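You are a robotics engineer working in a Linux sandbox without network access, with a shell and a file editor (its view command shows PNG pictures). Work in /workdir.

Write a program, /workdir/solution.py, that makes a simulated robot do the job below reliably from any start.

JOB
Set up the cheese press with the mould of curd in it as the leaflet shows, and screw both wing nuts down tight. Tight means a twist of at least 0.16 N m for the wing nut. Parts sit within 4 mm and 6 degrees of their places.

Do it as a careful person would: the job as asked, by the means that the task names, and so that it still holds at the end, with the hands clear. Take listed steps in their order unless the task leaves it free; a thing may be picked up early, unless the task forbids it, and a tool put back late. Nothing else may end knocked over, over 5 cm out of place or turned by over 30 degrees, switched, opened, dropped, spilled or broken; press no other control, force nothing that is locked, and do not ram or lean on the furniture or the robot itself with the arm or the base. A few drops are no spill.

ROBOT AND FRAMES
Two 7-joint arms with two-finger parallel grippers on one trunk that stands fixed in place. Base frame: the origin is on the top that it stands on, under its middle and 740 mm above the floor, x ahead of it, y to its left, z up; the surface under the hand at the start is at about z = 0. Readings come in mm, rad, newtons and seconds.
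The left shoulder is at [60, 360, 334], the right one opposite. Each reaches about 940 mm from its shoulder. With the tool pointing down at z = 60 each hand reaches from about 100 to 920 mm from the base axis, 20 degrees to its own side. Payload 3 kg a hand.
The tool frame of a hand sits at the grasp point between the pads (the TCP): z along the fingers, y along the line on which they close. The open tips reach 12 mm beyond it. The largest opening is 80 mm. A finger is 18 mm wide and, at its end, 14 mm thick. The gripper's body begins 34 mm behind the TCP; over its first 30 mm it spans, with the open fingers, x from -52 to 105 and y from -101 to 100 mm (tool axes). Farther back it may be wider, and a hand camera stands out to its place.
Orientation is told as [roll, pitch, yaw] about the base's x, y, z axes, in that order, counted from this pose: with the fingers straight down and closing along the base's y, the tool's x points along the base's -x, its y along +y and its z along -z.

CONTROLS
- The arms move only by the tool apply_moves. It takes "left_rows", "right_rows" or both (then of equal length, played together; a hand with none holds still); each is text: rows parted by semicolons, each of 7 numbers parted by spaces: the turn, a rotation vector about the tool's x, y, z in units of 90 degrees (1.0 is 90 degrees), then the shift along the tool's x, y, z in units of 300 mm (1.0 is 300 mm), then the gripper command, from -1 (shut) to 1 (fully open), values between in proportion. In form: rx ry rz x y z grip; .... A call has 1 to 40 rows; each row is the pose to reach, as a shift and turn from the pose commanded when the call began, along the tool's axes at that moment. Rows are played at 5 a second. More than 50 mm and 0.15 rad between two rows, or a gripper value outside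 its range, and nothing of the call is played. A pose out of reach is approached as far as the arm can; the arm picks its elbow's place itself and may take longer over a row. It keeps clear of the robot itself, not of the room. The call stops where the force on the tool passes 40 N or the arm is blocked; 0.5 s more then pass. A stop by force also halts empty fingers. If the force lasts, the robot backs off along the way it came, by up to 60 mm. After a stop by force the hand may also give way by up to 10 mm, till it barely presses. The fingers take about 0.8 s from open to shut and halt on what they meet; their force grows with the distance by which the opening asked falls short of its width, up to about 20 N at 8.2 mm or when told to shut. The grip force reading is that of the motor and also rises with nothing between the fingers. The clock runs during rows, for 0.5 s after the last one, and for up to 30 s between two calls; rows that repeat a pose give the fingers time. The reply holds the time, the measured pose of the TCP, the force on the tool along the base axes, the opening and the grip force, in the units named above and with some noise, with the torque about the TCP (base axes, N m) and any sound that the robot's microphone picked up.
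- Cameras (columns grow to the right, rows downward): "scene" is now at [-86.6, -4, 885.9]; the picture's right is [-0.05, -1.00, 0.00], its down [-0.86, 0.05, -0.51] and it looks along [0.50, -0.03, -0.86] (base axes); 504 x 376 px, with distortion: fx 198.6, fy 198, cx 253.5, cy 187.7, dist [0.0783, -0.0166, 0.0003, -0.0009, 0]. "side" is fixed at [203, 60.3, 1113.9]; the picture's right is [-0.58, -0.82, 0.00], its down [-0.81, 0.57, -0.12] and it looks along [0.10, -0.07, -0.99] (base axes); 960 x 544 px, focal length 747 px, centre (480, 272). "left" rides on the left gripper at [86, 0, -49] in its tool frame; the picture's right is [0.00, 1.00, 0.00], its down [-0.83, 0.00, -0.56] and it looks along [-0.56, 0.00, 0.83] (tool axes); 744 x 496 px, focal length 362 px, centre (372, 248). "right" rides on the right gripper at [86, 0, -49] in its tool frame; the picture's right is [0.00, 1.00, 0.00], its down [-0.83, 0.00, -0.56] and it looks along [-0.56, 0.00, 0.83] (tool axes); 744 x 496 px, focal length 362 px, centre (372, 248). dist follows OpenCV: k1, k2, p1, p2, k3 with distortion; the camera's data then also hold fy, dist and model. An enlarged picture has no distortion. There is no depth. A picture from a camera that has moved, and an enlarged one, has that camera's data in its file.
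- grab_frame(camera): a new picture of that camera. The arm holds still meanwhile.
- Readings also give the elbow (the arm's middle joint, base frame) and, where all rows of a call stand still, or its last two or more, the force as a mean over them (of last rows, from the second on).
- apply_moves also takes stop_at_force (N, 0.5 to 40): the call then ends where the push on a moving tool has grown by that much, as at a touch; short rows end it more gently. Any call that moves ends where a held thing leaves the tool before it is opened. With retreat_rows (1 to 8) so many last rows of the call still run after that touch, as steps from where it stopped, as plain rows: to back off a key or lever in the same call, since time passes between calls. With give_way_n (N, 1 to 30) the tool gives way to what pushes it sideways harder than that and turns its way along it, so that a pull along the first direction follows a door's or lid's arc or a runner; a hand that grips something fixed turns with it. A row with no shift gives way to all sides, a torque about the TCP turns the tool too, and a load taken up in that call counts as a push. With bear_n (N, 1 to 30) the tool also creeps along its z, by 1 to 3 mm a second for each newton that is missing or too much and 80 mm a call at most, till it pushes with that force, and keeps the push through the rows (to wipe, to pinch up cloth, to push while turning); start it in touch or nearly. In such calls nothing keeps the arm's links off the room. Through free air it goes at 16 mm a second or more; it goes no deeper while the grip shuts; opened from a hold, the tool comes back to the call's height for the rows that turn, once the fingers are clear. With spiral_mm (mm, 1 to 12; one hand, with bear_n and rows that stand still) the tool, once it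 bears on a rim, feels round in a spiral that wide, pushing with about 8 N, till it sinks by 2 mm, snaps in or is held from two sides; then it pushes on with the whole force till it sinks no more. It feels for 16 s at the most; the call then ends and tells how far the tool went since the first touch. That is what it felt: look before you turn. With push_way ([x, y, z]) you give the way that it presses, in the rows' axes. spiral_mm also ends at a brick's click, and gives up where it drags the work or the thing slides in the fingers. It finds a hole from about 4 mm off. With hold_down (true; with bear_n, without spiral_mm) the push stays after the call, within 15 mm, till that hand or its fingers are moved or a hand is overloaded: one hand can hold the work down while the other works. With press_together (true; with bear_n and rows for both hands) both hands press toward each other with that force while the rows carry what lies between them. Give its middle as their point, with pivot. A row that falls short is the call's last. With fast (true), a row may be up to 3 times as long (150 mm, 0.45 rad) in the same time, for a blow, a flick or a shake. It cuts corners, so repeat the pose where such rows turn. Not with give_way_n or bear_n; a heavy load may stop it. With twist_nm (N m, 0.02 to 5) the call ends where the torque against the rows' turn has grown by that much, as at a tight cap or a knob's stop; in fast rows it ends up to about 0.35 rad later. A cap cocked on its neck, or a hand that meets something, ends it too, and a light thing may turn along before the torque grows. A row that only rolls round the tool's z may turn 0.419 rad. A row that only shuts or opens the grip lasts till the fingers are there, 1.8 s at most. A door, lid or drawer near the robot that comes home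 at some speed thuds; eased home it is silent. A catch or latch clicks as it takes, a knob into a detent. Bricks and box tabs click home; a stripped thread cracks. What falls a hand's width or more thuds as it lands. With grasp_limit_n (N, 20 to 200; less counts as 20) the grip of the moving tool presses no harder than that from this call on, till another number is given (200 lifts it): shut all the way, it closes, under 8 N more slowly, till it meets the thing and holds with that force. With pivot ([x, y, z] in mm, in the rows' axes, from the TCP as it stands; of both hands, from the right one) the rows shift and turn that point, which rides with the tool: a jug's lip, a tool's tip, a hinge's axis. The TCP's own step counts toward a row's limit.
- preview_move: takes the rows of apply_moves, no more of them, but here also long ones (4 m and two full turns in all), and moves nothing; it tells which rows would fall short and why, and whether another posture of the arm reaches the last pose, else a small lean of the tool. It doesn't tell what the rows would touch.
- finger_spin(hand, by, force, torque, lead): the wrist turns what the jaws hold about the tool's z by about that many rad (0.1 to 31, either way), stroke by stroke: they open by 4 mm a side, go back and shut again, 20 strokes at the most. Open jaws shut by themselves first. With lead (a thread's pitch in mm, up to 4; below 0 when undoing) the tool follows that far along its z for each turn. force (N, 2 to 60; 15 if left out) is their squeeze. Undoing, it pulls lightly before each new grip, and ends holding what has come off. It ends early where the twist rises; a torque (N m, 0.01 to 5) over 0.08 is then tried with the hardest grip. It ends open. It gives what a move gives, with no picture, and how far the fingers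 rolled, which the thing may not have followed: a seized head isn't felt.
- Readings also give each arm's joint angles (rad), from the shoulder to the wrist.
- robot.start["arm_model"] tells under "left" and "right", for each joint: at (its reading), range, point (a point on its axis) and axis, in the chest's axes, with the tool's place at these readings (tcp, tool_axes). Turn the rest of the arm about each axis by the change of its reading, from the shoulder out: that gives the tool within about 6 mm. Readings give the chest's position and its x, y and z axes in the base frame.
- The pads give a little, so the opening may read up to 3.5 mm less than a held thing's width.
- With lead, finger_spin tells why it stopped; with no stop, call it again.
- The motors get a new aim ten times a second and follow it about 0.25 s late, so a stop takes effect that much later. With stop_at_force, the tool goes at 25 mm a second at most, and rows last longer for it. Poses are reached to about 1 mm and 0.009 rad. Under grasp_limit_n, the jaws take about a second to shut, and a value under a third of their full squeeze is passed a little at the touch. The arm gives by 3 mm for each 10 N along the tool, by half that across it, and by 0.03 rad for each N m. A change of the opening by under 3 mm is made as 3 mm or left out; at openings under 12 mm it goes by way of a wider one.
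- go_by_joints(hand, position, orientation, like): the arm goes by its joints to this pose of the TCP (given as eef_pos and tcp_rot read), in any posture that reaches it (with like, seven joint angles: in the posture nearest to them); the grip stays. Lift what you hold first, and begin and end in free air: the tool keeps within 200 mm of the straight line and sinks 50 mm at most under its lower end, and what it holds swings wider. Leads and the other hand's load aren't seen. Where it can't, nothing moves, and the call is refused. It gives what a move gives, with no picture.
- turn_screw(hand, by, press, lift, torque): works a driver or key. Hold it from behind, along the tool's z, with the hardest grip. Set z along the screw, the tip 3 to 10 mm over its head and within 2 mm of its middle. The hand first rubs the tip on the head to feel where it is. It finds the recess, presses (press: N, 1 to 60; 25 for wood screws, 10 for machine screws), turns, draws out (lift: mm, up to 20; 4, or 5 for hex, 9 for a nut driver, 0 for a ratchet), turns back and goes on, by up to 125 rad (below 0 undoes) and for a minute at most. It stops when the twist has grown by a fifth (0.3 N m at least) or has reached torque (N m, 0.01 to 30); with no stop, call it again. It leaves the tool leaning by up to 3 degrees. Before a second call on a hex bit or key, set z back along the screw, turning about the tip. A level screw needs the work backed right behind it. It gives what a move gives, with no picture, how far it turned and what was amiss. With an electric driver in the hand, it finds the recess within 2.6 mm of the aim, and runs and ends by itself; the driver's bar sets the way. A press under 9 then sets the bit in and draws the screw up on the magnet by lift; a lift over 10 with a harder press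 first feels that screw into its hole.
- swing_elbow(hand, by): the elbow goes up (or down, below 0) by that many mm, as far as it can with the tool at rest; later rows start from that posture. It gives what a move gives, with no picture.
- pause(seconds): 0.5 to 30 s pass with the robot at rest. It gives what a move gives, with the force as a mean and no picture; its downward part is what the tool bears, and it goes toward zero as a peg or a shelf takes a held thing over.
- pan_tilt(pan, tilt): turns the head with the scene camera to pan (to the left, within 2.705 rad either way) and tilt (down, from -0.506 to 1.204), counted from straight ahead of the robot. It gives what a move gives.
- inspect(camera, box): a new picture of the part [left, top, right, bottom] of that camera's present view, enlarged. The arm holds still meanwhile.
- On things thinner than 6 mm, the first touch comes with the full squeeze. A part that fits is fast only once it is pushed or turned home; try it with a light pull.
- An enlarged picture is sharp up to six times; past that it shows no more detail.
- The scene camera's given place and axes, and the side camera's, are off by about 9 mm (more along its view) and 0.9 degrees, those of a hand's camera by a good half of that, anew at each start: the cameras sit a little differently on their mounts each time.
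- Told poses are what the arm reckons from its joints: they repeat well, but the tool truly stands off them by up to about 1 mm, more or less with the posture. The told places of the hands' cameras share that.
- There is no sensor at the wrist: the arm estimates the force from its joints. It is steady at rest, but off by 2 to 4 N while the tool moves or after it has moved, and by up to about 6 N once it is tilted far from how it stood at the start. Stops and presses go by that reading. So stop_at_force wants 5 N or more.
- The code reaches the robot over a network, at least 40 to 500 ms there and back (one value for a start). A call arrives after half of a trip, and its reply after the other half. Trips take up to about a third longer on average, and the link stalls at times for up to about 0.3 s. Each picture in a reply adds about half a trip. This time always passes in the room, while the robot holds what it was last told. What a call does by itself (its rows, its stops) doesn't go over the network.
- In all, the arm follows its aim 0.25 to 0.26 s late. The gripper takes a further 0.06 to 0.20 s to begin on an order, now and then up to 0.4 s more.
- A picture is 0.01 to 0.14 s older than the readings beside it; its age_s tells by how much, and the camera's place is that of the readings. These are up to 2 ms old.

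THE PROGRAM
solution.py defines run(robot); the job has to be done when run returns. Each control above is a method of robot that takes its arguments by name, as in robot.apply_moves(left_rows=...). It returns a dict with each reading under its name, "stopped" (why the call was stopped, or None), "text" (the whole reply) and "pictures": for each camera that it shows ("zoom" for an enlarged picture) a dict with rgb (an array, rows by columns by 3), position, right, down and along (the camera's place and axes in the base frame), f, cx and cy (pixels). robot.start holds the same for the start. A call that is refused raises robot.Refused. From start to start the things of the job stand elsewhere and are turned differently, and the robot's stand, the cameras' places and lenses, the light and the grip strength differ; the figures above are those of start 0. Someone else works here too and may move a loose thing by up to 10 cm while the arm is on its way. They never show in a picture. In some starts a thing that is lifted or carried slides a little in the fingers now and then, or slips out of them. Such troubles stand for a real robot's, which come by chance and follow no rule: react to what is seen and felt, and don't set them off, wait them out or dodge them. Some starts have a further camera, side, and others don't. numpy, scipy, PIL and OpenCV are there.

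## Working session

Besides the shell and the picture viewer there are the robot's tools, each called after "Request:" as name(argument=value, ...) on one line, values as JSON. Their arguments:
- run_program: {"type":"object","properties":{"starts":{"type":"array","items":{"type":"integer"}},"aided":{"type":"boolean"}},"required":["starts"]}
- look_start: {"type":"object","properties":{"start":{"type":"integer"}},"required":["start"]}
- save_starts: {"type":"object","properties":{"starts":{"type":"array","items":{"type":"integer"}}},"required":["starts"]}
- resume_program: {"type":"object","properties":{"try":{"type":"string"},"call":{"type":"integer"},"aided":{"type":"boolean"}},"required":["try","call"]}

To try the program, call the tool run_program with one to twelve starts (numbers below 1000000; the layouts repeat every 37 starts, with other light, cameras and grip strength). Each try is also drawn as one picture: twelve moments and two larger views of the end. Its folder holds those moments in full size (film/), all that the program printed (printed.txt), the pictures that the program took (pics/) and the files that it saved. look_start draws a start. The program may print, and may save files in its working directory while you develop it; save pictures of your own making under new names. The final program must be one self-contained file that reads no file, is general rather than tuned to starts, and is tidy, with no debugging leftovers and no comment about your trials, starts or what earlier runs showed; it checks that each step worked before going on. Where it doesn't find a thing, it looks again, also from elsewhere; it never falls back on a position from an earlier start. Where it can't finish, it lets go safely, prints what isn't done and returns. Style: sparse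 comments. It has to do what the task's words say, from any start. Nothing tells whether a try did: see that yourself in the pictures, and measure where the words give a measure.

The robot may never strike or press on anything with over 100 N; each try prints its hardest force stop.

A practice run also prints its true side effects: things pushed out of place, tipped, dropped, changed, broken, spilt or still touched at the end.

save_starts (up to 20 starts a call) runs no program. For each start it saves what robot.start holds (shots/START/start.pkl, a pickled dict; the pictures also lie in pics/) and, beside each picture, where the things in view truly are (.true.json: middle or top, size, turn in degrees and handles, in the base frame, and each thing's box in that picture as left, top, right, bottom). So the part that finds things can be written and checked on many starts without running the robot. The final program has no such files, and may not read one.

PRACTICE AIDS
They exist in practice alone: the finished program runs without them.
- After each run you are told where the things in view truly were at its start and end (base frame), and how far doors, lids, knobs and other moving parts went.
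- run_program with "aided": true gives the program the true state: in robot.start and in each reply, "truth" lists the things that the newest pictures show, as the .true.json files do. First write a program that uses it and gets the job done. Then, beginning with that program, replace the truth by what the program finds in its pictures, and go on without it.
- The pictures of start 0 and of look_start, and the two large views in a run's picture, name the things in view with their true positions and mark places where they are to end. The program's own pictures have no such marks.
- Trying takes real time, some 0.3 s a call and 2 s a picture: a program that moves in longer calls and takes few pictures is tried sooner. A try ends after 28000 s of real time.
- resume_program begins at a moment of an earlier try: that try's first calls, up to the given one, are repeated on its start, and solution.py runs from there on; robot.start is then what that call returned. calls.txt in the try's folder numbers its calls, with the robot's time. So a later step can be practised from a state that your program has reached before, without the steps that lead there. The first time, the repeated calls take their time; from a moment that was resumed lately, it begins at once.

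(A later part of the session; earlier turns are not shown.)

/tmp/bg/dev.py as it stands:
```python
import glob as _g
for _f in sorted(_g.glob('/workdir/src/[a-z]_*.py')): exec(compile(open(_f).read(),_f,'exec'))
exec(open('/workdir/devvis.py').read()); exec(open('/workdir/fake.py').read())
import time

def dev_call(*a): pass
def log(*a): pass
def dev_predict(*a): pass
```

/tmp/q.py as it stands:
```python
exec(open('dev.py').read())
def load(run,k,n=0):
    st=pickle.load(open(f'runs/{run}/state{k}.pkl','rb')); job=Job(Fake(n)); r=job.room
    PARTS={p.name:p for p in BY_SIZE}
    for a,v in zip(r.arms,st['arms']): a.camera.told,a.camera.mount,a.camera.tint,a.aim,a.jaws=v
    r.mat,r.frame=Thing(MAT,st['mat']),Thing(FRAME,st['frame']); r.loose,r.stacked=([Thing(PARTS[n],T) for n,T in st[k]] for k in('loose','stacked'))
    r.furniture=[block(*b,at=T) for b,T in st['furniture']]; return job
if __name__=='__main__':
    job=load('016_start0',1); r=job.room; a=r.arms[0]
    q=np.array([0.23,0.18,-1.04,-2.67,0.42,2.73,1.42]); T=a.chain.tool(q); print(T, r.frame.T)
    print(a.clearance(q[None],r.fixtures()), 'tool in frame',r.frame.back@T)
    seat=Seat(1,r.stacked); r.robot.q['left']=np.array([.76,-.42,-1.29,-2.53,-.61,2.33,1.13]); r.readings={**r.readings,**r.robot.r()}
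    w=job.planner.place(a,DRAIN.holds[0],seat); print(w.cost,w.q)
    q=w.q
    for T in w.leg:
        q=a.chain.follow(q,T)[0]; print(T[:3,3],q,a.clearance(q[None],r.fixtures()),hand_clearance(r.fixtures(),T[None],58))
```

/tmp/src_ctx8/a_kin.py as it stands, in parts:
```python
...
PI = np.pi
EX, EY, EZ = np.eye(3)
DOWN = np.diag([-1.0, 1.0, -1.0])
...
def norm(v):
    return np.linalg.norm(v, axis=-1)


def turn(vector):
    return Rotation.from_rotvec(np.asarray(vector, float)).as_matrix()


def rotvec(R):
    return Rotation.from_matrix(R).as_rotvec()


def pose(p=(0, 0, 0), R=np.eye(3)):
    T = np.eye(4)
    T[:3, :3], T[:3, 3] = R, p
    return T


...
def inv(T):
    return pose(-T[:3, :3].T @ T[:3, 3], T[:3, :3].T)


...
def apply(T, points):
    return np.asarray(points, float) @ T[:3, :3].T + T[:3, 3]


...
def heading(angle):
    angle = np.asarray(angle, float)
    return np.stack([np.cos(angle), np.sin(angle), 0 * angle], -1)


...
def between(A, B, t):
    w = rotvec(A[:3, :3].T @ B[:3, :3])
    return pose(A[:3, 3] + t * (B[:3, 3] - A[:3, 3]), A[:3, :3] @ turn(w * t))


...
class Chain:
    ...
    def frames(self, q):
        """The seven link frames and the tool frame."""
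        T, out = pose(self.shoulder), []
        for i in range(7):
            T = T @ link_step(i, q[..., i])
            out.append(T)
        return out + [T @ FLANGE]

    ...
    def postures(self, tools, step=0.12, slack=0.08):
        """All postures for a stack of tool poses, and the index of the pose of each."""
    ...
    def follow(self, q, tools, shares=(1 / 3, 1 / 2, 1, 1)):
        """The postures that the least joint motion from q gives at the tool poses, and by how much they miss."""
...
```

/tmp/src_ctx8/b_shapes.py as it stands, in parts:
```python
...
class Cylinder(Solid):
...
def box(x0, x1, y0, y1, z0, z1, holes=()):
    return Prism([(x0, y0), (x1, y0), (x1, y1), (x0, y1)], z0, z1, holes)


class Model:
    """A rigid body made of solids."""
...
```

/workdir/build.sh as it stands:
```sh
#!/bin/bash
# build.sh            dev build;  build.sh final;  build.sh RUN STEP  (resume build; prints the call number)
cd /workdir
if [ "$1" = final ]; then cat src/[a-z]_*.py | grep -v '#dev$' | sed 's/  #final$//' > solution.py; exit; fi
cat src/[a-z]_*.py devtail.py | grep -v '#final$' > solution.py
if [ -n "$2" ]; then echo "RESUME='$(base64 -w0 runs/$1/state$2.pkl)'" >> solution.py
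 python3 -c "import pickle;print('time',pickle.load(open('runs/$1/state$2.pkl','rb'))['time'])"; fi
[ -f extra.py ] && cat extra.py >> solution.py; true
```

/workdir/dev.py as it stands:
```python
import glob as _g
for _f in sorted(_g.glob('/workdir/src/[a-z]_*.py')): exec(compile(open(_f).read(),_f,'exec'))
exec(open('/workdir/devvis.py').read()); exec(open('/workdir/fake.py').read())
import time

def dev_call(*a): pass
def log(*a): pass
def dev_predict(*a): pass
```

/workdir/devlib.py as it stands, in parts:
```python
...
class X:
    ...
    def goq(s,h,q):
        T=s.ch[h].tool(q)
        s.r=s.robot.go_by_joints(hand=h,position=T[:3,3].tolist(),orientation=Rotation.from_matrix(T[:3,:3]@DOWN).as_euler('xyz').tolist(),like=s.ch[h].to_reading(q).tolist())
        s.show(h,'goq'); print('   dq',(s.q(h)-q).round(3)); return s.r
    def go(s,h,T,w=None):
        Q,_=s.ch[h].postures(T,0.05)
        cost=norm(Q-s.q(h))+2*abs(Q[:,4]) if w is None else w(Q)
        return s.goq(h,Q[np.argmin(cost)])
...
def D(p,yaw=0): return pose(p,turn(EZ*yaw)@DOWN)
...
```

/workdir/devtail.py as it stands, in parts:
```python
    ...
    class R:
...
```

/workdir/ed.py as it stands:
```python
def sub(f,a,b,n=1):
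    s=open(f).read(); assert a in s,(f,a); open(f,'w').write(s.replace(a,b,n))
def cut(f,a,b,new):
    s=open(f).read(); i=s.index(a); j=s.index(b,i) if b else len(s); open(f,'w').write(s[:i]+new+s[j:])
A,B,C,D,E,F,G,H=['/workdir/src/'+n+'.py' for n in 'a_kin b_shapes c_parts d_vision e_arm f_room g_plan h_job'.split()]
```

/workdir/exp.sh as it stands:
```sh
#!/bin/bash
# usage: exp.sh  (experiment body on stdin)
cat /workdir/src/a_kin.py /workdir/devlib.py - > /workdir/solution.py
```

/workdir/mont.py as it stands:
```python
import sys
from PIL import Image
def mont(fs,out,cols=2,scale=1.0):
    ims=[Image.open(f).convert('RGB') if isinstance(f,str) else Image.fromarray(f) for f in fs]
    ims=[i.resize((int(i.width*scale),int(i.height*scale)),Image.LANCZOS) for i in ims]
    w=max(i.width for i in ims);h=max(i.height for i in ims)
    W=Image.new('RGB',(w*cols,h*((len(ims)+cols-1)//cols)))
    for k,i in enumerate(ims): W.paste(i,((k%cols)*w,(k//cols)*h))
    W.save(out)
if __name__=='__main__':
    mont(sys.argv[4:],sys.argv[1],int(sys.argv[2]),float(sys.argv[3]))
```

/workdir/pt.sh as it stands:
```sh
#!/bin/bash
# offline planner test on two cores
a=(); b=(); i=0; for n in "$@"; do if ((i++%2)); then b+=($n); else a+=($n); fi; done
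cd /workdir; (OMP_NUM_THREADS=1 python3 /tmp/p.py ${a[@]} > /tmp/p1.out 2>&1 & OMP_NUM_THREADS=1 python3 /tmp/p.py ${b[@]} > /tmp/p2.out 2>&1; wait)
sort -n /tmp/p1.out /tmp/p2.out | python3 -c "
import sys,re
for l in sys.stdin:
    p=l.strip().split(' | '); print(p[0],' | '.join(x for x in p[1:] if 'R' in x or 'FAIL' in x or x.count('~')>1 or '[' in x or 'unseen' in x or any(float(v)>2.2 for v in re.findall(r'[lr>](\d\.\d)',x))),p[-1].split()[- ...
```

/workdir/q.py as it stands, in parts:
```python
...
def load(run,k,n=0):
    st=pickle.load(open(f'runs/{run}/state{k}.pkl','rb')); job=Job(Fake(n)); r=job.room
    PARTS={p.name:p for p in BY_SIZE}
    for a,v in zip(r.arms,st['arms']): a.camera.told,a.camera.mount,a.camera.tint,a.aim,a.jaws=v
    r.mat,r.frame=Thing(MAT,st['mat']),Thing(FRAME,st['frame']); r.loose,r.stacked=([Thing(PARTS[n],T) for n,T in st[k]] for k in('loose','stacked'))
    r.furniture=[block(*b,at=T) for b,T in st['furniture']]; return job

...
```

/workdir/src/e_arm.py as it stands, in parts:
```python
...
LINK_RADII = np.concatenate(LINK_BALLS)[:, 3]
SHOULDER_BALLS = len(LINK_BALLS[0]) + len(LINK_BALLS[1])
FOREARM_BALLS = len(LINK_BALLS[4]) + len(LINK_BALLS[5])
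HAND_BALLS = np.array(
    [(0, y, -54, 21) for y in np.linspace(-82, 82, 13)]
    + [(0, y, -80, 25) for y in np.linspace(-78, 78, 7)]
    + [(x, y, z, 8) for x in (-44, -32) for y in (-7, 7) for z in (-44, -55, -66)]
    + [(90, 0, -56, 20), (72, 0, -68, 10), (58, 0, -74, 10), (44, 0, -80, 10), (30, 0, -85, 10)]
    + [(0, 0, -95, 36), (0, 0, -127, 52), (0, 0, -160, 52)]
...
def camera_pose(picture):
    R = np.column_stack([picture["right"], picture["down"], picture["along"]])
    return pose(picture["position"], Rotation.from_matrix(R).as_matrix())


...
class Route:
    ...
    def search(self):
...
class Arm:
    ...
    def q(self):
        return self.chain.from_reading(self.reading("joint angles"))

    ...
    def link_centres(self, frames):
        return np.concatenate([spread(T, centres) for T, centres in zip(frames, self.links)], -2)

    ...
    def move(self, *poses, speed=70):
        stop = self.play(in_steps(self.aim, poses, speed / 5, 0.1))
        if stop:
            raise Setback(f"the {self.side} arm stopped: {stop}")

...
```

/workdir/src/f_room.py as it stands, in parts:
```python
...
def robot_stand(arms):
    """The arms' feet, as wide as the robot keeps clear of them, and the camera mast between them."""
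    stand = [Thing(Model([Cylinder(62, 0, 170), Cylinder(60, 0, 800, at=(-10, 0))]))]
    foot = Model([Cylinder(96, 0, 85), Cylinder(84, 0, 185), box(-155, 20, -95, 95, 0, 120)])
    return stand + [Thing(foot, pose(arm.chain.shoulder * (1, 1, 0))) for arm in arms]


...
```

```bash
cd /workdir; cp -r src /tmp/src_ctx9; python3 - <<'E'
import sys
sys.path.insert(0,'/workdir')
from ed import *
sub(F,"Model([Cylinder(96, 0, 85), Cylinder(84, 0, 185), box(-155, 20, -95, 95, 0, 120)])","Model([Cylinder(99, 0, 190), box(-155, 20, -95, 95, 0, 120)])")
E
time ./pt.sh 29 30 23 24 25 26 27 28 32 16
```

```text
16  spri l2.4p51>0.5 | wing l0.4p-80~90 l1.1p70~23 r0.4p0>0.5 [56s] | wing l1.1p0~90 l1.3p70~23 r1.4p0>0.7 [33s] 131 131
23  spri FAIL@[148. 279.  16.] [15s] 54
24   55
25  wing l1.7p70~23 r0.8p0>0.9 [17s] | wing l1.2p0S~90 l1.5p70~23 l1.4p0>0.7 [39s] 103 103
26  spri FAIL@[143. 428.  16.] [17s] | wing l1.3p-40~11 l1.4p0>0.6 [20s] 78 78
27   49
28   55
29  spri FAIL@[166. 398.  16.] 53
30  spri FAIL@[172. 332.  16.] | wash r2.5p0>0.8d8 | wing r1.3p0~90 l1.1p70~23 l0.5p0>0.4 [44s] 104 104
32  spri FAIL@[159. 292.  16.] [15s] | wing r1.0p0~90 r1.2p70~23 l0.7p0>1.5 [53s] 117 117
real	7m4.441s
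user	13m5.247s
sys	0m5.878s
```

```bash
cd /workdir; for s in 97 100 103 104; do echo == $s; grep "pick spring\|not free" runs/045_start$s/log.txt | head -5 | cut -c1-200; done; grep "pick spring" runs/04[34]*/log.txt | cut -c1-120 | awk '{print}' | head -50; ls runs/045_start103/pics | wc -l
```

```text
== 97
[826] pick spring right [314.13 351.28  28.23] tilt 0.00 pitch 0.00
[918] pick spring left [148.14 278.85  16.1 ] tilt 0.00 pitch 51.00
== 100
[716] pick spring right [282.45 371.68  28.46] tilt 0.00 pitch 30.00
[786] pick spring left [142.3  428.41  16.4 ] tilt 0.00 pitch 58.00
== 103
[629] pick spring left [306.65 448.38  27.47] tilt 0.00 pitch 30.00
[721]   not free -3.75 [(5, np.float64(-3.7465588078493646))]
[734]   not free -15.86 [(1, np.float64(-15.860265180036379))]
[833]   not free -4.15 [(5, np.float64(-4.153455876726646))]
[944]   not free -6.43 [(5, np.float64(-6.430961495823322))]
== 104
[662] pick spring right [306.45 338.84  27.85] tilt 0.00 pitch 0.00
[767]   not free -1.50 [(5, np.float64(-1.5021304981785768))]
[778]   not free -1.48 [(1, np.float64(-0.7315695426866569)), (5, np.float64(-1.4754670008930368))]
[1089]   not free -1.62 [(5, np.float64(-1.6225536851392697))]
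[1101]   not free -1.97 [(1, np.float64(-0.9176521335771639)), (5, np.float64(-1.9730064240422678))]
runs/043_start120/log.txt:[594] pick spring right [110.33 163.19  16.49] tilt 0.00 pitch 30.00
runs/043_start120/log.txt:[698] pick spring left [266.23 433.43   9.19] tilt 90.01 pitch -39.00
runs/043_start120/log.txt:[751] pick spring right [ 429.77 -288.27   28.12] tilt 180.00 pitch 0.00
runs/043_start124/log.txt:[659] pick spring right [325.57 280.1   27.86] tilt 0.00 pitch 0.00
runs/043_start124/log.txt:[716] pick spring right [191.92 314.88  15.97] tilt 0.00 pitch -25.00
runs/043_start125/log.txt:[810] pick spring left [344.53 486.4    9.34] tilt 89.89 pitch -50.00
runs/043_start125/log.txt:[881] pick spring right [178.81 330.73  16.07] tilt 0.00 pitch 51.00
runs/043_start126/log.txt:[596] pick spring right [334.82 401.88  29.07] tilt 1.80 pitch -15.00
runs/043_start126/log.txt:[662] pick spring right [183.48 339.32  16.25] tilt 0.00 pitch 51.00
runs/043_start127/log.txt:[622] pick spring left [325.91 429.98  28.43] tilt 0.00 pitch 15.00
runs/043_start127/log.txt:[733] pick spring left [176.7  414.62  20.62] tilt 0.15 pitch 51.00
runs/043_start128/log.txt:[800] pick spring left [316.6  388.33  28.08] tilt 0.00 pitch 30.00
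runs/043_start128/log.txt:[852] pick spring left [176.98 405.99  15.82] tilt 0.00 pitch 51.00
runs/044_start106/log.txt:[703] pick spring left [159.67 291.26  16.18] tilt 0.00 pitch 51.00
runs/044_start106/log.txt:[789] pick spring left [303.51 336.79   9.25] tilt 89.99 pitch -40.00
runs/044_start84/log.txt:[646] pick spring right [325.31 329.26  28.05] tilt 0.00 pitch 0.00
runs/044_start84/log.txt:[704] pick spring right [197.58  41.6   16.16] tilt 0.00 pitch 15.00
runs/044_start90/log.txt:[716] pick spring left [324.06 429.11  32.56] tilt 1.03 pitch 30.00
runs/044_start90/log.txt:[769] pick spring left [177.59 415.04  21.47] tilt 0.10 pitch 51.00
runs/044_start92/log.txt:[592] pick spring left [368.66 443.88  28.37] tilt 0.00 pitch 30.00
runs/044_start92/log.txt:[649] pick spring right [178.43 307.73  20.31] tilt 0.46 pitch 51.00
runs/044_start93/log.txt:[605] pick spring right [325.35 330.31  28.25] tilt 0.00 pitch 0.00
runs/044_start93/log.txt:[661] pick spring left [182.5  327.02  16.18] tilt 0.00 pitch 51.00
runs/044_start94/log.txt:[622] pick spring left [368.4  488.2    9.93] tilt 90.03 pitch 66.00
runs/044_start94/log.txt:[677] pick spring left [182.56 389.69  16.41] tilt 0.00 pitch 51.00
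runs/044_start95/log.txt:[643] pick spring right [325.29 328.57  32.07] tilt 1.28 pitch 0.00
runs/044_start95/log.txt:[701] pick spring right [162.79 217.99  16.04] tilt 0.00 pitch 30.00
runs/044_start96/log.txt:[876] pick spring left [373.15 568.71  18.54] tilt 1.82 pitch 15.00
runs/044_start96/log.txt:[942] pick spring left [187.57 409.35  16.07] tilt 0.00 pitch -15.00
478
```

```bash
cd /workdir; sed -n 400,404p runs/045_start97/calls.txt | cut -c1-400; cat > /tmp/r35.py <<'E'
import sys,os,re
os.chdir('/workdir')
__name__='x'
exec(open('/workdir/q.py').read())
job=load('045_start103',9,29); r=job.room
for run in sorted(glob.glob('runs/04[345]_start*')):
    best=None
    for f in sorted(glob.glob(run+'/pics/*.json')):
        if 'true' in f or 'scene' in f or 'side' in f: continue
        p=json.load(open(f))
        T=camera_pose(p)
        # zoom pictures are turned; only the place is used
        c=T[:3,3]
        for s in ((60,360),(60,-360)):
            d=norm(c[:2]-s)
            if c[2]<215 and (best is None or d<best[0]): best=(d,c.round(),os.path.basename(f))
    print(run[5:],best)
E
python3 /tmp/r35.py
```

```text
400 772.0 s apply_moves
401 772.4 s inspect
402 774.9 s apply_moves
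403 775.3 s inspect
404 775.9 s inspect
043_start120 (np.float64(105.7011352824557), array([ 165., -369.,  153.]), '730_zoom.json')
043_start122 (np.float64(151.20333991020172), array([  92., -508.,  133.]), '196_zoom.json')
043_start123 (np.float64(277.6213608496291), array([211., 127., 188.]), '047_zoom.json')
043_start124 (np.float64(114.27340022944972), array([ 174., -352.,  167.]), '213_zoom.json')
043_start125 (np.float64(111.69252436935965), array([168., 332., 163.]), '540_zoom.json')
043_start126 (np.float64(113.1528612099579), array([172., 345., 165.]), '482_zoom.json')
043_start127 (np.float64(112.34981085876377), array([152., 424., 164.]), '469_zoom.json')
043_start128 (np.float64(116.6973864317449), array([169., 402., 163.]), '562_zoom.json')
044_start106 (np.float64(111.03449914328428), array([152., 297., 163.]), '445_zoom.json')
044_start84 (np.float64(165.28560130876494), array([ 215., -418.,  154.]), '660_zoom.json')
044_start90 (np.float64(106.40300747629271), array([138., 433., 193.]), '532_zoom.json')
044_start92 (np.float64(122.99369902560049), array([171., 306., 163.]), '464_zoom.json')
044_start93 (np.float64(118.85672046628244), array([173., 324., 169.]), '484_zoom.json')
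044_start94 (np.float64(116.76048132823023), array([174., 387., 163.]), '476_zoom.json')
044_start95 (np.float64(155.54950980314916), array([183., 265., 148.]), '478_zoom.json')
044_start96 (np.float64(211.63508688305916), array([ 245., -256.,  177.]), '641_zoom.json')
045_start100 (np.float64(110.29129612077283), array([145., 430., 164.]), '465_zoom.json')
045_start101 (np.float64(135.01540652829217), array([  95., -230.,  133.]), '197_zoom.json')
045_start102 (np.float64(144.16327548998046), array([  95., -220.,  132.]), '219_zoom.json')
045_start103 (np.float64(103.35734129707478), array([158., 394., 164.]), '618_left.json')
045_start104 (np.float64(106.49849764198554), array([163., 334., 163.]), '599_zoom.json')
045_start97 (np.float64(111.11381552264326), array([142., 285., 163.]), '541_zoom.json')
045_start98 (np.float64(133.17597380909217), array([ 193., -370.,  137.]), '601_zoom.json')
045_start99 (np.float64(133.30360085158992), array([ 85., 229., 142.]), '487_zoom.json')
```

```bash
cd /workdir; python3 - <<'E'
import glob,json
for n in (0,):
    seen=set()
    for f in sorted(glob.glob(f'shots/{n}/pics/*.true.json')):
        for t in json.load(open(f))['things']:
            k=(t['name'],tuple(t['centre']))
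            if k not in seen: seen.add(k); print(k)
E
grep -h "preview" -A3 runs/*/printed.txt | head -20 | cut -c1-400
```

```text
('cheese press frame', (318.0, 40.0, 135.0))
('whey dish', (305.0, 325.0, 24.0))
('drain plate', (462.0, 325.0, 23.0))
('mould of curd', (472.0, -225.0, 55.0))
('round follower', (285.0, -220.0, 26.0))
('pusher block', (442.0, -374.0, 40.0))
('wooden press bar', (380.0, 208.0, 31.0))
('metal top bar', (380.0, -128.0, 26.0))
('thick washer', (260.0, -320.0, 24.0))
('thick washer', (366.0, -320.0, 24.0))
('pressure spring', (194.0, 180.0, 16.0))
('thick washer', (313.0, -320.0, 24.0))
('thick washer', (419.0, -320.0, 24.0))
('pressure spring', (336.0, 449.0, 28.0))
('wing nut', (420.0, 427.0, 24.0))
('wing nut', (490.0, 427.0, 24.0))
```

```bash
cd /workdir; ./exp.sh <<'E'

import re,json
def run(robot):
    x=X(robot); np.set_printoptions(suppress=True,precision=2,linewidth=200); h='left'; ch=x.ch[h]; S=np.array([60,360,0.])
    def P(r,az,z,pitch,psi=0): return pose(S+heading(az)*r+EZ*z,turn(EZ*(az+psi))@turn(EY*np.radians(pitch))@DOWN)
    def prev(poses):
        A=x.T(h); rows=[]
        for T in poses:
            Dd=inv(A)@T; rows.append(' '.join('%.6f'%v for v in [*rotvec(Dd[:3,:3])/(PI/2),*Dd[:3,3]/300,-0.15]))
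        return robot.preview_move(left_rows=';'.join(rows))['text']
    def first(poses):
        t=prev(poses); m=re.search(r'row (\d+)[^\n]*',t)
        return (int(m.group(1))-1,m.group(0)[:110]) if m else (None,'')
    x.move(h,D((400,360,360)))
    x.go(h,P(190,0,190,51),lambda Q:norm(Q-np.array([-1.3,.95,1.15,-2.6,-1,1.7,.75])))
    print(prev([P(140,0,90,51)]+[P(110,0,z,51) for z in range(90,10,-10)]))
    zs=np.arange(86,9,-2.)
    for az in (0,0.4,-0.4):
      for pitch in (51,58):
        for r in (104,108,112,114,116,118,120,122):
            k,t=first([P(150,az,100,pitch)]+[P(r,az,z,pitch) for z in zs])
            print(az,pitch,r,None if k is None else zs[k-1],t)
E

```

```text
(no output)
```

Request:
run_program(starts=[0])

```text
start 0: the program ran to its end; ended at 10 s after 51 calls; force stops 0; side effects: none; picture: runs/046_start0/film.png
truly, at the start (base frame, mm): cheese press frame middle [318.0, 40.0, 135.0], turned -90.0 degrees; whey dish middle [305.0, 325.0, 24.0], turned -90.0 degrees; drain plate middle [462.0, 325.0, 23.0], turned -90.0 degrees; mould of curd middle [472.0, -225.0, 55.0], turned -90.0 degrees; round follower middle [285.0, -220.0, 26.0], turned -90.0 degrees; pusher block middle [442.0, -374.0, 40.0], turned 29.0 degrees; wooden press bar middle [380.0, 208.0, 31.0], turned 0.0 degrees; metal top bar middle [380.0, -128.0, 26.0], turned 0.0 degrees; thick washer middle [260.0, -320.0, 24.0], turned -90.0 degrees; thick washer middle [366.0, -320.0, 24.0], turned -90.0 degrees; pressure spring middle [194.0, 180.0, 16.0], turned -24.0 degrees; thick washer middle [313.0, -320.0, 24.0], turned -90.0 degrees; thick washer middle [419.0, -320.0, 24.0], turned -90.0 degrees; pressure spring middle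 [336.0, 449.0, 28.0], turned -32.0 degrees; wing nut middle [420.0, 427.0, 24.0], turned -90.0 degrees; wing nut middle [490.0, 427.0, 24.0], turned -90.0 degrees
truly, at the end (base frame, mm): cheese press frame middle [318.0, 40.0, 135.0], turned -90.0 degrees; whey dish middle [305.0, 325.0, 24.0], turned -90.0 degrees; drain plate middle [462.0, 325.0, 23.0], turned -90.0 degrees; mould of curd middle [472.0, -225.0, 55.0], turned -90.0 degrees; round follower middle [285.0, -220.0, 26.0], turned -90.0 degrees; pusher block middle [442.0, -374.0, 40.0], turned 29.0 degrees; wooden press bar middle [380.0, 208.0, 31.0], turned 0.0 degrees; metal top bar middle [380.0, -128.0, 26.0], turned 0.0 degrees; thick washer middle [260.0, -320.0, 24.0], turned -90.0 degrees; thick washer middle [366.0, -320.0, 24.0], turned -90.0 degrees; pressure spring middle [194.0, 180.0, 16.0], turned -24.0 degrees; thick washer middle [313.0, -320.0, 24.0], turned -90.0 degrees; thick washer middle [419.0, -320.0, 24.0], turned -90.0 degrees; pressure spring middle [336.0, 449.0, 28.0], turned -32.0 degrees; wing nut middle [420.0, 427.0, 24.0], turned -90.0 degrees; wing nut middle [490.0, 427.0, 24.0], turned -90.0 degrees
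 112 46.0 row 22, 23, 24, 25, 26, 27, 28, 29, 30, 31, 32, 33, 34, 35, 36, 37, 38, 39, 40 (row 22: the arm would meet the
0.4 51 114 44.0 row 23, 24, 25, 26, 27, 28, 29, 30, 31, 32, 33, 34, 35, 36, 37, 38, 39, 40 (row 23: the arm would meet the rob
0.4 51 116 44.0 row 23, 24, 25, 26, 27, 28, 29, 30, 31, 32, 33, 34, 35, 36, 37, 38, 39, 40 (row 23: the arm would meet the rob
0.4 51 118 44.0 row 23, 24, 25, 26, 27, 28, 29, 30, 31, 32, 33, 34, 35, 36, 37, 38, 39, 40 (row 23: the arm would meet the rob
0.4 51 120 42.0 row 24, 25, 26, 27, 28, 29, 30, 31, 32, 33, 34, 35, 36, 37, 38, 39, 40 (row 24: the arm would meet the robot's
0.4 51 122 None 
0.4 58 104 86.0 row 2, 3, 4, 5, 6, 7, 8, 9, 10, 11, 12, 13, 14, 15, 16, 17, 18, 19, 20, 21, 22, 23, 24, 25, 26, 27, 28, 29, 30
0.4 58 108 82.0 row 4, 5, 6, 7, 8, 9, 10, 11, 12, 13, 14, 15, 16, 17, 18, 19, 20, 21, 22, 23, 24, 25, 26, 27, 28, 29, 30, 31, 
0.4 58 112 None 
0.4 58 114 None 
0.4 58 116 None 
0.4 58 118 None 
0.4 58 120 None 
0.4 58 122 None 
-0.4 51 104 86.0 row 2, 3, 4, 5, 6, 7, 8, 9, 10, 11, 12, 13, 14, 15, 16, 17, 18, 19, 20, 21, 22, 23, 24, 25, 26, 27, 28, 29, 30
-0.4 51 108 86.0 row 2, 3, 4, 5, 6, 7, 8, 9, 10, 11, 12, 13, 14, 15, 16, 17, 18, 19, 20, 21, 22, 23, 24, 25, 26, 27, 28, 29, 30
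-0.4 51 112 48.0 row 21, 22, 23, 24, 25, 26, 27, 28, 29, 30, 31, 32, 33, 34, 35, 36, 37, 38, 39, 40 (row 21: the arm would meet
-0.4 51 114 46.0 row 22, 23, 24, 25, 26, 27, 28, 29, 30, 31, 32, 33, 34, 35, 36, 37, 38, 39, 40 (row 22: the arm would meet the
-0.4 51 116 46.0 row 22, 23, 24, 25, 26, 27, 28, 29, 30, 31, 32, 33, 34, 35, 36, 37, 38, 39, 40 (row 22: the arm would meet the
-0.4 51 118 46.0 row 22, 23, 24, 25, 26, 27, 28, 29, 30, 31, 32, 33, 34, 35, 36, 37, 38, 39, 40 (row 22: the arm would meet the
-0.4 51 120 44.0 row 23, 24, 25, 26, 27, 28, 29, 30, 31, 32, 33, 34, 35, 36, 37, 38, 39, 40 (row 23: the arm would meet the rob
-0.4 51 122 44.0 row 23, 24, 25, 26, 27, 28, 29, 30, 31, 32, 33, 34, 35, 36, 37, 38, 39, 40 (row 23: the arm would meet the rob
-0.4 58 104 86.0 row 2, 3, 4, 5, 6, 7, 8, 9, 10, 11, 12, 13, 14, 15, 16, 17, 18, 19, 20, 21, 22, 23, 24, 25, 26, 27, 28, 29, 30
-0.4 58 108 86.0 row 2, 3, 4, 5, 6, 7, 8, 9, 10, 11, 12, 13, 14, 15, 16, 17, 18, 19, 20, 21, 22, 23, 24, 25, 26, 27, 28, 29, 30
-0.4 58 112 40.0 row 25, 26, 27, 28, 29, 30, 31, 32, 33, 34, 35, 36, 37, 38, 39, 40 (row 25: the arm would meet the robot's bod
-0.4 58 114 None 
-0.4 58 116 None 
-0.4 58 118 None 
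-0.4 58 120 None 
-0.4 58 122 None
```

```bash
cd /workdir; head -12 runs/046_start0/printed.txt | cut -c1-500; grep -E "^-?0(\.4)? 5" runs/046_start0/printed.txt | awk '{printf "%s %s %s %s | ", $1,$2,$3,$4} NR%8==0{print ""}'
```

```text
move left t 3.0 [401.2, 360.2, 360.1] [0.0, -0.002, 0.0] F [2.1, 0.9, 0.0] op 79.9 0.2 q [-0.086, -0.682, 0.075, -2.628, 0.051, 1.948, -0.044] None
goq left t 7.3 [250.1, 359.7, 190.4] [-0.003, 0.894, -0.005] F [1.9, -3.3, 0.1] op 79.9 0.0 q [-1.819, 1.051, 1.691, -2.704, -0.59, 1.351, 0.78] None
   dq [-0.01 -0.04  0.01 -0.    0.02  0.02 -0.02]
left hand would fall short: row 2, 3, 4, 5, 6, 7, 8, 9 (row 2: the arm would meet the robot's body; short by 5.0 mm and 0.0 rad; no clear posture reaches the last pose from here; it does with the tool turned by [-0.122, 0.192, 0.14] rad about the base axes)
0 51 104 86.0 row 2, 3, 4, 5, 6, 7, 8, 9, 10, 11, 12, 13, 14, 15, 16, 17, 18, 19, 20, 21, 22, 23, 24, 25, 26, 27, 28, 29, 30
0 51 108 86.0 row 2, 3, 4, 5, 6, 7, 8, 9, 10, 11, 12, 13, 14, 15, 16, 17, 18, 19, 20, 21, 22, 23, 24, 25, 26, 27, 28, 29, 30
0 51 112 46.0 row 22, 23, 24, 25, 26, 27, 28, 29, 30, 31, 32, 33, 34, 35, 36, 37, 38, 39, 40 (row 22: the arm would meet the
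0 51 114 46.0 row 22, 23, 24, 25, 26, 27, 28, 29, 30, 31, 32, 33, 34, 35, 36, 37, 38, 39, 40 (row 22: the arm would meet the
0 51 116 46.0 row 22, 23, 24, 25, 26, 27, 28, 29, 30, 31, 32, 33, 34, 35, 36, 37, 38, 39, 40 (row 22: the arm would meet the
0 51 118 44.0 row 23, 24, 25, 26, 27, 28, 29, 30, 31, 32, 33, 34, 35, 36, 37, 38, 39, 40 (row 23: the arm would meet the rob
0 51 120 44.0 row 23, 24, 25, 26, 27, 28, 29, 30, 31, 32, 33, 34, 35, 36, 37, 38, 39, 40 (row 23: the arm would meet the rob
0 51 122 44.0 row 23, 24, 25, 26, 27, 28, 29, 30, 31, 32, 33, 34, 35, 36, 37, 38, 39, 40 (row 23: the arm would meet the rob
0 51 104 86.0 | 0 51 108 86.0 | 0 51 112 46.0 | 0 51 114 46.0 | 0 51 116 46.0 | 0 51 118 44.0 | 0 51 120 44.0 | 0 51 122 44.0 | 
0 58 104 86.0 | 0 58 108 86.0 | 0 58 112 None | 0 58 114 None | 0 58 116 None | 0 58 118 None | 0 58 120 None | 0 58 122 None | 
0.4 51 104 86.0 | 0.4 51 108 86.0 | 0.4 51 112 46.0 | 0.4 51 114 44.0 | 0.4 51 116 44.0 | 0.4 51 118 44.0 | 0.4 51 120 42.0 | 0.4 51 122 None | 
0.4 58 104 86.0 | 0.4 58 108 82.0 | 0.4 58 112 None | 0.4 58 114 None | 0.4 58 116 None | 0.4 58 118 None | 0.4 58 120 None | 0.4 58 122 None | 
-0.4 51 104 86.0 | -0.4 51 108 86.0 | -0.4 51 112 48.0 | -0.4 51 114 46.0 | -0.4 51 116 46.0 | -0.4 51 118 46.0 | -0.4 51 120 44.0 | -0.4 51 122 44.0 | 
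-0.4 58 104 86.0 | -0.4 58 108 86.0 | -0.4 58 112 40.0 | -0.4 58 114 None | -0.4 58 116 None | -0.4 58 118 None | -0.4 58 120 None | -0.4 58 122 None | 
```

```bash
cd /workdir; ./exp.sh <<'E'

import re,pickle
def run(robot):
    x=X(robot); np.set_printoptions(suppress=True,precision=2,linewidth=200); h='left'; ch=x.ch[h]; S=np.array([60,360,0.]); out=[]
    x.show=lambda *a:0
    def P(r,az,z,pitch,psi=0): return pose(S+heading(az)*r+EZ*z,turn(EZ*(az+psi+PI*(pitch<0)))@turn(EY*np.radians(pitch))@DOWN)
    def first(poses):
        A=x.T(h); rows=[]
        for T in poses:
            Dd=inv(A)@T; rows.append(' '.join('%.6f'%v for v in [*rotvec(Dd[:3,:3])/(PI/2),*Dd[:3,3]/300,-0.15]))
        t=robot.preview_move(left_rows=';'.join(rows))['text']; m=re.search(r'\(row (\d+): ([^;]*)',t)
        return (int(m.group(1))-1,m.group(2)[:40]) if m else (None,'')
    def probe(tag,az,z,pitch,psi,r0,step):
        poses=[P(r0+30,az,z+30,pitch,psi)]+[P(r0-k*step,az,z,pitch,psi) for k in range(39)]
        k,t=first(poses); q=x.q(h); A=x.T(h)
        for T in [between(A,poses[0],s) for s in np.linspace(0,1,30)]+[between(poses[0],poses[1],s) for s in np.linspace(0,1,6)]+poses[1:(39 if k is None else k)+1]: q=ch.follow(q,T)[0]
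        out.append((tag,az,z,pitch,psi,k,t,q,None if k is None else poses[k]))
    x.move(h,D((400,360,360)))
    for pitch in (51,-30):
        Q,_=ch.postures(P(200,0,190,pitch),0.05,0.15); Q=Q[(Q[:,0]<0)|(abs(Q[:,0])<0.6)]
        E=ch.frames(Q)[3][:,:3,3]; picks=[]
        for y in np.linspace(E[:,1].min(),E[:,1].max(),7)[1:-1]:
            picks.append(Q[np.argmin(abs(E[:,1]-y)+10*norm(Q-x.q(h))+500*(E[:,2]<330))])
        for j,q in enumerate(picks):
            try: x.goq(h,q)
            except robot.Refused as e: print('refused'); continue
            if pitch>0:
                for az in (-0.5,0,0.5):
                    for z in (60,90,120): probe('wrist',az,z,58,0,150,1.5)
                if j in (1,3):
                    for az in np.arange(-1,1.01,0.25): probe('camera',az,30,48,0,150,1)
                    for az in (-0.5,0,0.5):
                        for psi in (-0.9,-0.6,0.6,0.9): probe('side',az,30,58,psi,160,2)
            else:
                for az in (-0.5,0,0.5):
                    for p in (-25,-35): probe('box',az,33,p,0,165,2)
    pickle.dump(out,open('probe.pkl','wb'))
E

```

```text
(no output)
```

Request:
run_program(starts=[0])

```text
start 0: the program ran to its end; ended at 35 s after 128 calls; force stops 0; side effects: none; picture: runs/047_start0/film.png
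truly, at the start (base frame, mm): cheese press frame middle [318.0, 40.0, 135.0], turned -90.0 degrees; whey dish middle [305.0, 325.0, 24.0], turned -90.0 degrees; drain plate middle [462.0, 325.0, 23.0], turned -90.0 degrees; mould of curd middle [472.0, -225.0, 55.0], turned -90.0 degrees; round follower middle [285.0, -220.0, 26.0], turned -90.0 degrees; pusher block middle [442.0, -374.0, 40.0], turned 29.0 degrees; wooden press bar middle [380.0, 208.0, 31.0], turned 0.0 degrees; metal top bar middle [380.0, -128.0, 26.0], turned 0.0 degrees; thick washer middle [260.0, -320.0, 24.0], turned -90.0 degrees; thick washer middle [366.0, -320.0, 24.0], turned -90.0 degrees; pressure spring middle [194.0, 180.0, 16.0], turned -24.0 degrees; thick washer middle [313.0, -320.0, 24.0], turned -90.0 degrees; thick washer middle [419.0, -320.0, 24.0], turned -90.0 degrees; pressure spring middle [336.0, 449.0, 28.0], turned -32.0 degrees; wing nut middle [420.0, 427.0, 24.0], turned -90.0 degrees; wing nut middle [490.0, 427.0, 24.0], turned -90.0 degrees
truly, at the end (base frame, mm): cheese press frame middle [318.0, 40.0, 135.0], turned -90.0 degrees; whey dish middle [305.0, 325.0, 24.0], turned -90.0 degrees; drain plate middle [462.0, 325.0, 23.0], turned -90.0 degrees; mould of curd middle [472.0, -225.0, 55.0], turned -90.0 degrees; round follower middle [285.0, -220.0, 26.0], turned -90.0 degrees; pusher block middle [442.0, -374.0, 40.0], turned 29.0 degrees; wooden press bar middle [380.0, 208.0, 31.0], turned 0.0 degrees; metal top bar middle [380.0, -128.0, 26.0], turned 0.0 degrees; thick washer middle [260.0, -320.0, 24.0], turned -90.0 degrees; thick washer middle [366.0, -320.0, 24.0], turned -90.0 degrees; pressure spring middle [194.0, 180.0, 16.0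], turned -24.0 degrees; thick washer middle [313.0, -320.0, 24.0], turned -90.0 degrees; thick washer middle [419.0, -320.0, 24.0], turned -90.0 degrees; pressure spring middle [336.0, 449.0, 28.0], turned -32.0 degrees; wing nut middle [420.0, 427.0, 24.0], turned -90.0 degrees; wing nut middle [490.0, 427.0, 24.0], turned -90.0 degrees
   dq [-0.   -0.01  0.    0.    0.    0.   -0.  ]
   dq [ 0.06  0.05 -0.07  0.   -0.03 -0.01  0.04]
   dq [-0.02 -0.    0.02 -0.    0.    0.   -0.  ]
   dq [ 0.06  0.04 -0.06 -0.   -0.03  0.01  0.04]
   dq [ 0.03  0.08 -0.03 -0.01 -0.04  0.03  0.06]
   dq [ 0.02  0.04 -0.02 -0.01 -0.02  0.03  0.03]
   dq [ 0.02  0.04 -0.02 -0.01 -0.02  0.03  0.03]
   dq [ 0.02  0.05 -0.02 -0.01 -0.02  0.04  0.03]
   dq [ 0.02  0.05 -0.02 -0.01 -0.02  0.04  0.03]
   dq [ 0.02  0.06 -0.02 -0.01 -0.02  0.05  0.03]
```

```bash
cd /workdir; ./build.sh; cat > /tmp/r36.py <<'E'
import sys,os,re
os.chdir('/workdir')
__name__='x'
exec(open('/workdir/q.py').read())
job=load('045_start103',9,29); r=job.room; arm=r.arms[0]
out=pickle.load(open('runs/047_start0/probe.pkl','rb'))
seen=set()
for tag,az,z,p,psi,k,t,q,T in out:
    if k is None or k<2: print(tag,az,z,p,psi,k,t[-12:]); continue
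    fr=arm.chain.frames(q); c=arm.link_centres(fr); hb=apply(fr[7],HAND_BALLS[:,:3])
    C=np.vstack([c,hb]); R=np.r_[LINK_RADII,HAND_BALLS[:,3]]
    s=arm.chain.shoulder*(1,1,0)
    rad=norm((C-s)[:,:2])-R; rad[:SHOULDER_BALLS]=999; rad[C[:,2]-R>145]=999
    n=len(hb)+FOREARM_BALLS
    own=(norm(C[-n:,None]-c[None,:SHOULDER_BALLS])-R[-n:,None]-LINK_RADII[:SHOULDER_BALLS])
    i,j=np.unravel_index(own.argmin(),own.shape); m=rad.argmin()
    print(tag,az,z,p,psi,'r',round(norm((T[:3,3]-s)[:2])),t[-6:],'foot',m,round(rad[m]),round(C[m,2]),'own',round(own.min()),len(C)-n+i,j,'q1 %.1f q3 %.2f'%(q[1],q[3]))
E
python3 /tmp/r36.py | awk '!s[$0]++'
```

```text
wrist -0.5 60 58 0 r 108 s body foot 63 130 148 own 26 61 0 q1 0.7 q3 -2.86
wrist -0.5 90 58 0 r 108 s body foot 35 133 118 own 29 61 1 q1 0.7 q3 -2.89
wrist -0.5 120 58 0 r 110 s body foot 35 134 148 own 13 61 2 q1 0.7 q3 -2.91
wrist 0 60 58 0 r 108 s body foot 63 130 148 own 26 61 0 q1 0.7 q3 -2.86
wrist 0 90 58 0 r 108 s body foot 35 133 118 own 29 61 1 q1 0.7 q3 -2.89
wrist 0 120 58 0 r 107 s body foot 35 131 148 own 11 61 2 q1 0.7 q3 -2.92
wrist 0.5 60 58 0 r 105 s body foot 63 127 148 own 23 61 0 q1 0.7 q3 -2.86
wrist 0.5 90 58 0 r 105 s body foot 35 130 118 own 27 61 1 q1 0.7 q3 -2.90
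wrist 0.5 120 58 0 r 105 s body foot 35 130 148 own 10 61 2 q1 0.6 q3 -2.93
wrist -0.5 60 58 0 r 108 s body foot 63 130 148 own 26 61 0 q1 0.4 q3 -2.89
wrist -0.5 90 58 0 r 108 s body foot 35 133 118 own 29 61 1 q1 0.3 q3 -2.93
wrist -0.5 120 58 0 r 110 s body foot 35 134 148 own 13 61 2 q1 0.3 q3 -2.94
wrist 0 60 58 0 r 107 s body foot 63 129 148 own 24 61 0 q1 -0.4 q3 -2.89
wrist 0 90 58 0 r 107 s body foot 35 131 118 own 28 61 1 q1 -0.2 q3 -2.94
wrist 0 120 58 0 r 107 s body foot 35 131 148 own 12 61 2 q1 0.2 q3 -2.95
wrist 0.5 60 58 0 r 105 s body foot 63 127 148 own 23 61 0 q1 -0.4 q3 -2.91
wrist 0.5 90 58 0 r 105 s body foot 35 130 118 own 27 61 1 q1 -0.1 q3 -2.95
wrist 0.5 120 58 0 r 105 s body foot 35 130 148 own 13 61 2 q1 0.2 q3 -2.96
camera -1.0 30 48 0 r 128 s body foot 61 89 134 own 31 61 0 q1 0.5 q3 -2.90
camera -0.75 30 48 0 r 128 s body foot 61 89 134 own 31 61 0 q1 0.5 q3 -2.91
camera -0.5 30 48 0 r 128 s body foot 61 89 134 own 31 61 0 q1 0.4 q3 -2.91
camera -0.25 30 48 0 r 127 s body foot 61 88 134 own 30 61 0 q1 0.4 q3 -2.91
camera 0.0 30 48 0 r 126 s body foot 61 87 134 own 30 61 0 q1 0.4 q3 -2.91
camera 0.25 30 48 0 r 124 s body foot 61 86 134 own 28 61 0 q1 -0.4 q3 -2.92
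camera 0.5 30 48 0 r 122 s body foot 61 84 134 own 26 61 0 q1 -0.4 q3 -2.93
camera 0.75 30 48 0 r 121 s body foot 61 83 134 own 25 61 0 q1 -0.4 q3 -2.94
camera 1.0 30 48 0 r 119 s body foot 61 81 134 own 23 61 0 q1 -0.3 q3 -2.95
side -0.5 30 58 -0.9 r 148 s body foot 29 121 58 own 69 61 0 q1 0.6 q3 -2.86
side -0.5 30 58 -0.6 r 134 s body foot 61 114 136 own 55 61 0 q1 0.5 q3 -2.84
side -0.5 30 58 0.6 r 132 s body foot 61 112 136 own 53 61 0 q1 0.6 q3 -2.79
side -0.5 30 58 0.9 r 146 s body foot 41 119 58 own 67 61 0 q1 -0.6 q3 -2.86
side 0 30 58 -0.9 r 146 s body foot 29 119 58 own 67 61 0 q1 0.6 q3 -2.86
side 0 30 58 -0.6 r 134 s body foot 61 114 136 own 55 61 0 q1 0.6 q3 -2.83
side 0 30 58 0.6 r 128 s body foot 61 108 136 own 49 61 0 q1 -0.5 q3 -2.85
side 0 30 58 0.9 r 144 s body foot 41 118 58 own 65 61 0 q1 -0.5 q3 -2.87
side 0.5 30 58 -0.9 r 144 s body foot 29 118 58 own 65 61 0 q1 0.6 q3 -2.87
side 0.5 30 58 -0.6 r 132 s body foot 61 112 136 own 53 61 0 q1 -0.6 q3 -2.79
side 0.5 30 58 0.6 r 124 s body foot 61 104 136 own 45 61 0 q1 -0.5 q3 -2.87
side 0.5 30 58 0.9 r 140 s body foot 41 115 58 own 61 61 0 q1 -0.5 q3 -2.88
wrist -0.5 60 58 0 r 108 s body foot 63 130 148 own 26 61 0 q1 0.2 q3 -2.91
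wrist -0.5 90 58 0 r 108 s body foot 35 133 118 own 29 61 1 q1 0.1 q3 -2.94
wrist -0.5 120 58 0 r 108 s body foot 35 133 148 own 26 61 1 q1 -0.1 q3 -2.96
wrist 0 60 58 0 r 108 s body foot 63 130 148 own 26 61 0 q1 0.2 q3 -2.91
wrist 0 90 58 0 r 108 s body foot 35 133 118 own 29 61 1 q1 0.1 q3 -2.94
wrist 0 120 58 0 r 108 s body foot 35 133 148 own 26 61 1 q1 -0.1 q3 -2.96
wrist 0.5 60 58 0 r 105 s body foot 63 127 148 own 23 61 0 q1 0.2 q3 -2.92
wrist 0.5 90 58 0 r 105 s body foot 35 130 118 own 27 61 1 q1 0.1 q3 -2.95
wrist 0.5 120 58 0 r 105 s body foot 35 130 148 own 23 61 1 q1 -0.1 q3 -2.97
wrist -0.5 60 58 0 r 110 s body foot 63 132 148 own 27 61 0 q1 0.3 q3 -2.90
wrist -0.5 120 58 0 r 108 s body foot 35 133 148 own 19 61 2 q1 -0.1 q3 -2.96
wrist 0 60 58 0 r 108 s body foot 63 130 148 own 26 61 0 q1 0.4 q3 -2.90
wrist 0 90 58 0 r 108 s body foot 35 133 118 own 29 61 1 q1 0.2 q3 -2.94
wrist 0 120 58 0 r 108 s body foot 35 133 148 own 15 61 2 q1 -0.2 q3 -2.95
wrist 0.5 60 58 0 r 103 s body foot 63 126 148 own 21 61 0 q1 0.4 q3 -2.90
wrist 0.5 90 58 0 r 103 s body foot 35 128 118 own 25 61 1 q1 0.2 q3 -2.95
wrist 0.5 120 58 0 r 105 s body foot 35 130 148 own 11 61 2 q1 0.3 q3 -2.96
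camera -1.0 30 48 0 r 129 s body foot 61 90 134 own 32 61 0 q1 0.3 q3 -2.93
camera -0.75 30 48 0 r 129 s body foot 61 90 134 own 32 61 0 q1 0.3 q3 -2.93
camera -0.5 30 48 0 r 128 s body foot 61 89 134 own 31 61 0 q1 0.3 q3 -2.93
camera -0.25 30 48 0 r 127 s body foot 61 88 134 own 30 61 0 q1 0.4 q3 -2.92
camera 0.0 30 48 0 r 126 s body foot 61 87 134 own 30 61 0 q1 0.4 q3 -2.92
camera 0.25 30 48 0 r 124 s body foot 61 86 134 own 28 61 0 q1 0.4 q3 -2.92
camera 0.5 30 48 0 r 122 s body foot 61 84 134 own 26 61 0 q1 0.4 q3 -2.92
camera 0.75 30 48 0 r 120 s body foot 61 82 134 own 24 61 0 q1 0.5 q3 -2.93
camera 1.0 30 48 0 r 118 s body foot 61 80 134 own 22 61 0 q1 -0.4 q3 -2.94
side -0.5 30 58 -0.9 r 148 s body foot 29 121 58 own 69 61 0 q1 0.4 q3 -2.86
side -0.5 30 58 -0.6 r 134 s body foot 61 114 136 own 55 61 0 q1 0.4 q3 -2.84
side -0.5 30 58 0.6 r 132 s body foot 61 112 136 own 53 61 0 q1 0.5 q3 -2.80
side -0.5 30 58 0.9 r 146 s body foot 41 119 58 own 67 61 0 q1 0.5 q3 -2.79
side 0 30 58 -0.9 r 146 s body foot 29 119 58 own 67 61 0 q1 0.5 q3 -2.87
side 0 30 58 -0.6 r 134 s body foot 61 114 136 own 55 61 0 q1 0.5 q3 -2.84
side 0 30 58 0.6 r 128 s body foot 61 108 136 own 49 61 0 q1 0.6 q3 -2.80
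side 0 30 58 0.9 r 144 s body foot 41 118 58 own 65 61 0 q1 0.6 q3 -2.79
side 0.5 30 58 -0.9 r 142 s body foot 29 116 58 own 63 61 0 q1 0.5 q3 -2.87
side 0.5 30 58 -0.6 r 130 s body foot 61 110 136 own 51 61 0 q1 0.5 q3 -2.85
side 0.5 30 58 0.6 r 124 s body foot 61 104 136 own 45 61 0 q1 0.7 q3 -2.80
side 0.5 30 58 0.9 r 140 s body foot 41 115 58 own 61 61 0 q1 0.7 q3 -2.79
wrist -0.5 60 58 0 r 108 s body foot 63 130 148 own 26 61 0 q1 -0.7 q3 -2.86
wrist -0.5 90 58 0 r 108 s body foot 35 133 118 own 29 61 1 q1 -0.6 q3 -2.90
wrist -0.5 120 58 0 r 108 s body foot 35 133 148 own 12 61 2 q1 -0.5 q3 -2.93
wrist 0 60 58 0 r 107 s body foot 63 129 148 own 24 61 0 q1 -0.7 q3 -2.87
wrist 0 90 58 0 r 107 s body foot 35 131 118 own 28 61 1 q1 -0.6 q3 -2.91
wrist 0 120 58 0 r 108 s body foot 35 133 148 own 12 61 2 q1 -0.6 q3 -2.92
wrist 0.5 60 58 0 r 103 s body foot 63 126 148 own 21 61 0 q1 -0.6 q3 -2.88
wrist 0.5 90 58 0 r 103 s body foot 35 128 118 own 25 61 1 q1 -0.6 q3 -2.91
wrist 0.5 120 58 0 r 103 s body foot 35 128 148 own 9 61 2 q1 -0.6 q3 -2.93
box -0.5 33 -25 0 1 at the shoul
box -0.5 33 -35 0 r 131  shoul foot 52 112 94 own -34 22 3 q1 -0.9 q3 -2.98
box 0 33 -25 0 1 at the shoul
box 0 33 -35 0 r 131  shoul foot 52 112 94 own -33 22 3 q1 -0.9 q3 -2.98
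box 0.5 33 -25 0 1 at the shoul
box 0.5 33 -35 0 r 131  shoul foot 52 113 94 own -33 22 3 q1 -0.9 q3 -2.98
box -0.5 33 -35 0 r 131  shoul foot 52 112 94 own -33 22 3 q1 -1.0 q3 -2.97
box 0 33 -35 0 r 131  shoul foot 52 112 94 own -33 22 3 q1 -1.0 q3 -2.97
box 0.5 33 -35 0 r 131  shoul foot 52 113 94 own -32 22 3 q1 -1.0 q3 -2.97
box -0.5 33 -35 0 r 131  shoul foot 52 112 94 own -32 22 3 q1 -1.1 q3 -2.97
box 0 33 -35 0 r 129  shoul foot 52 110 94 own -33 22 3 q1 -1.1 q3 -2.97
box 0.5 33 -35 0 r 131  shoul foot 52 113 94 own -31 22 3 q1 -1.1 q3 -2.97
box -0.5 33 -35 0 r 131  shoul foot 52 112 94 own -31 22 3 q1 -1.2 q3 -2.96
box 0 33 -35 0 r 129  shoul foot 52 110 94 own -32 22 3 q1 -1.2 q3 -2.97
box 0.5 33 -35 0 r 131  shoul foot 52 113 94 own -30 22 3 q1 -1.2 q3 -2.96
```

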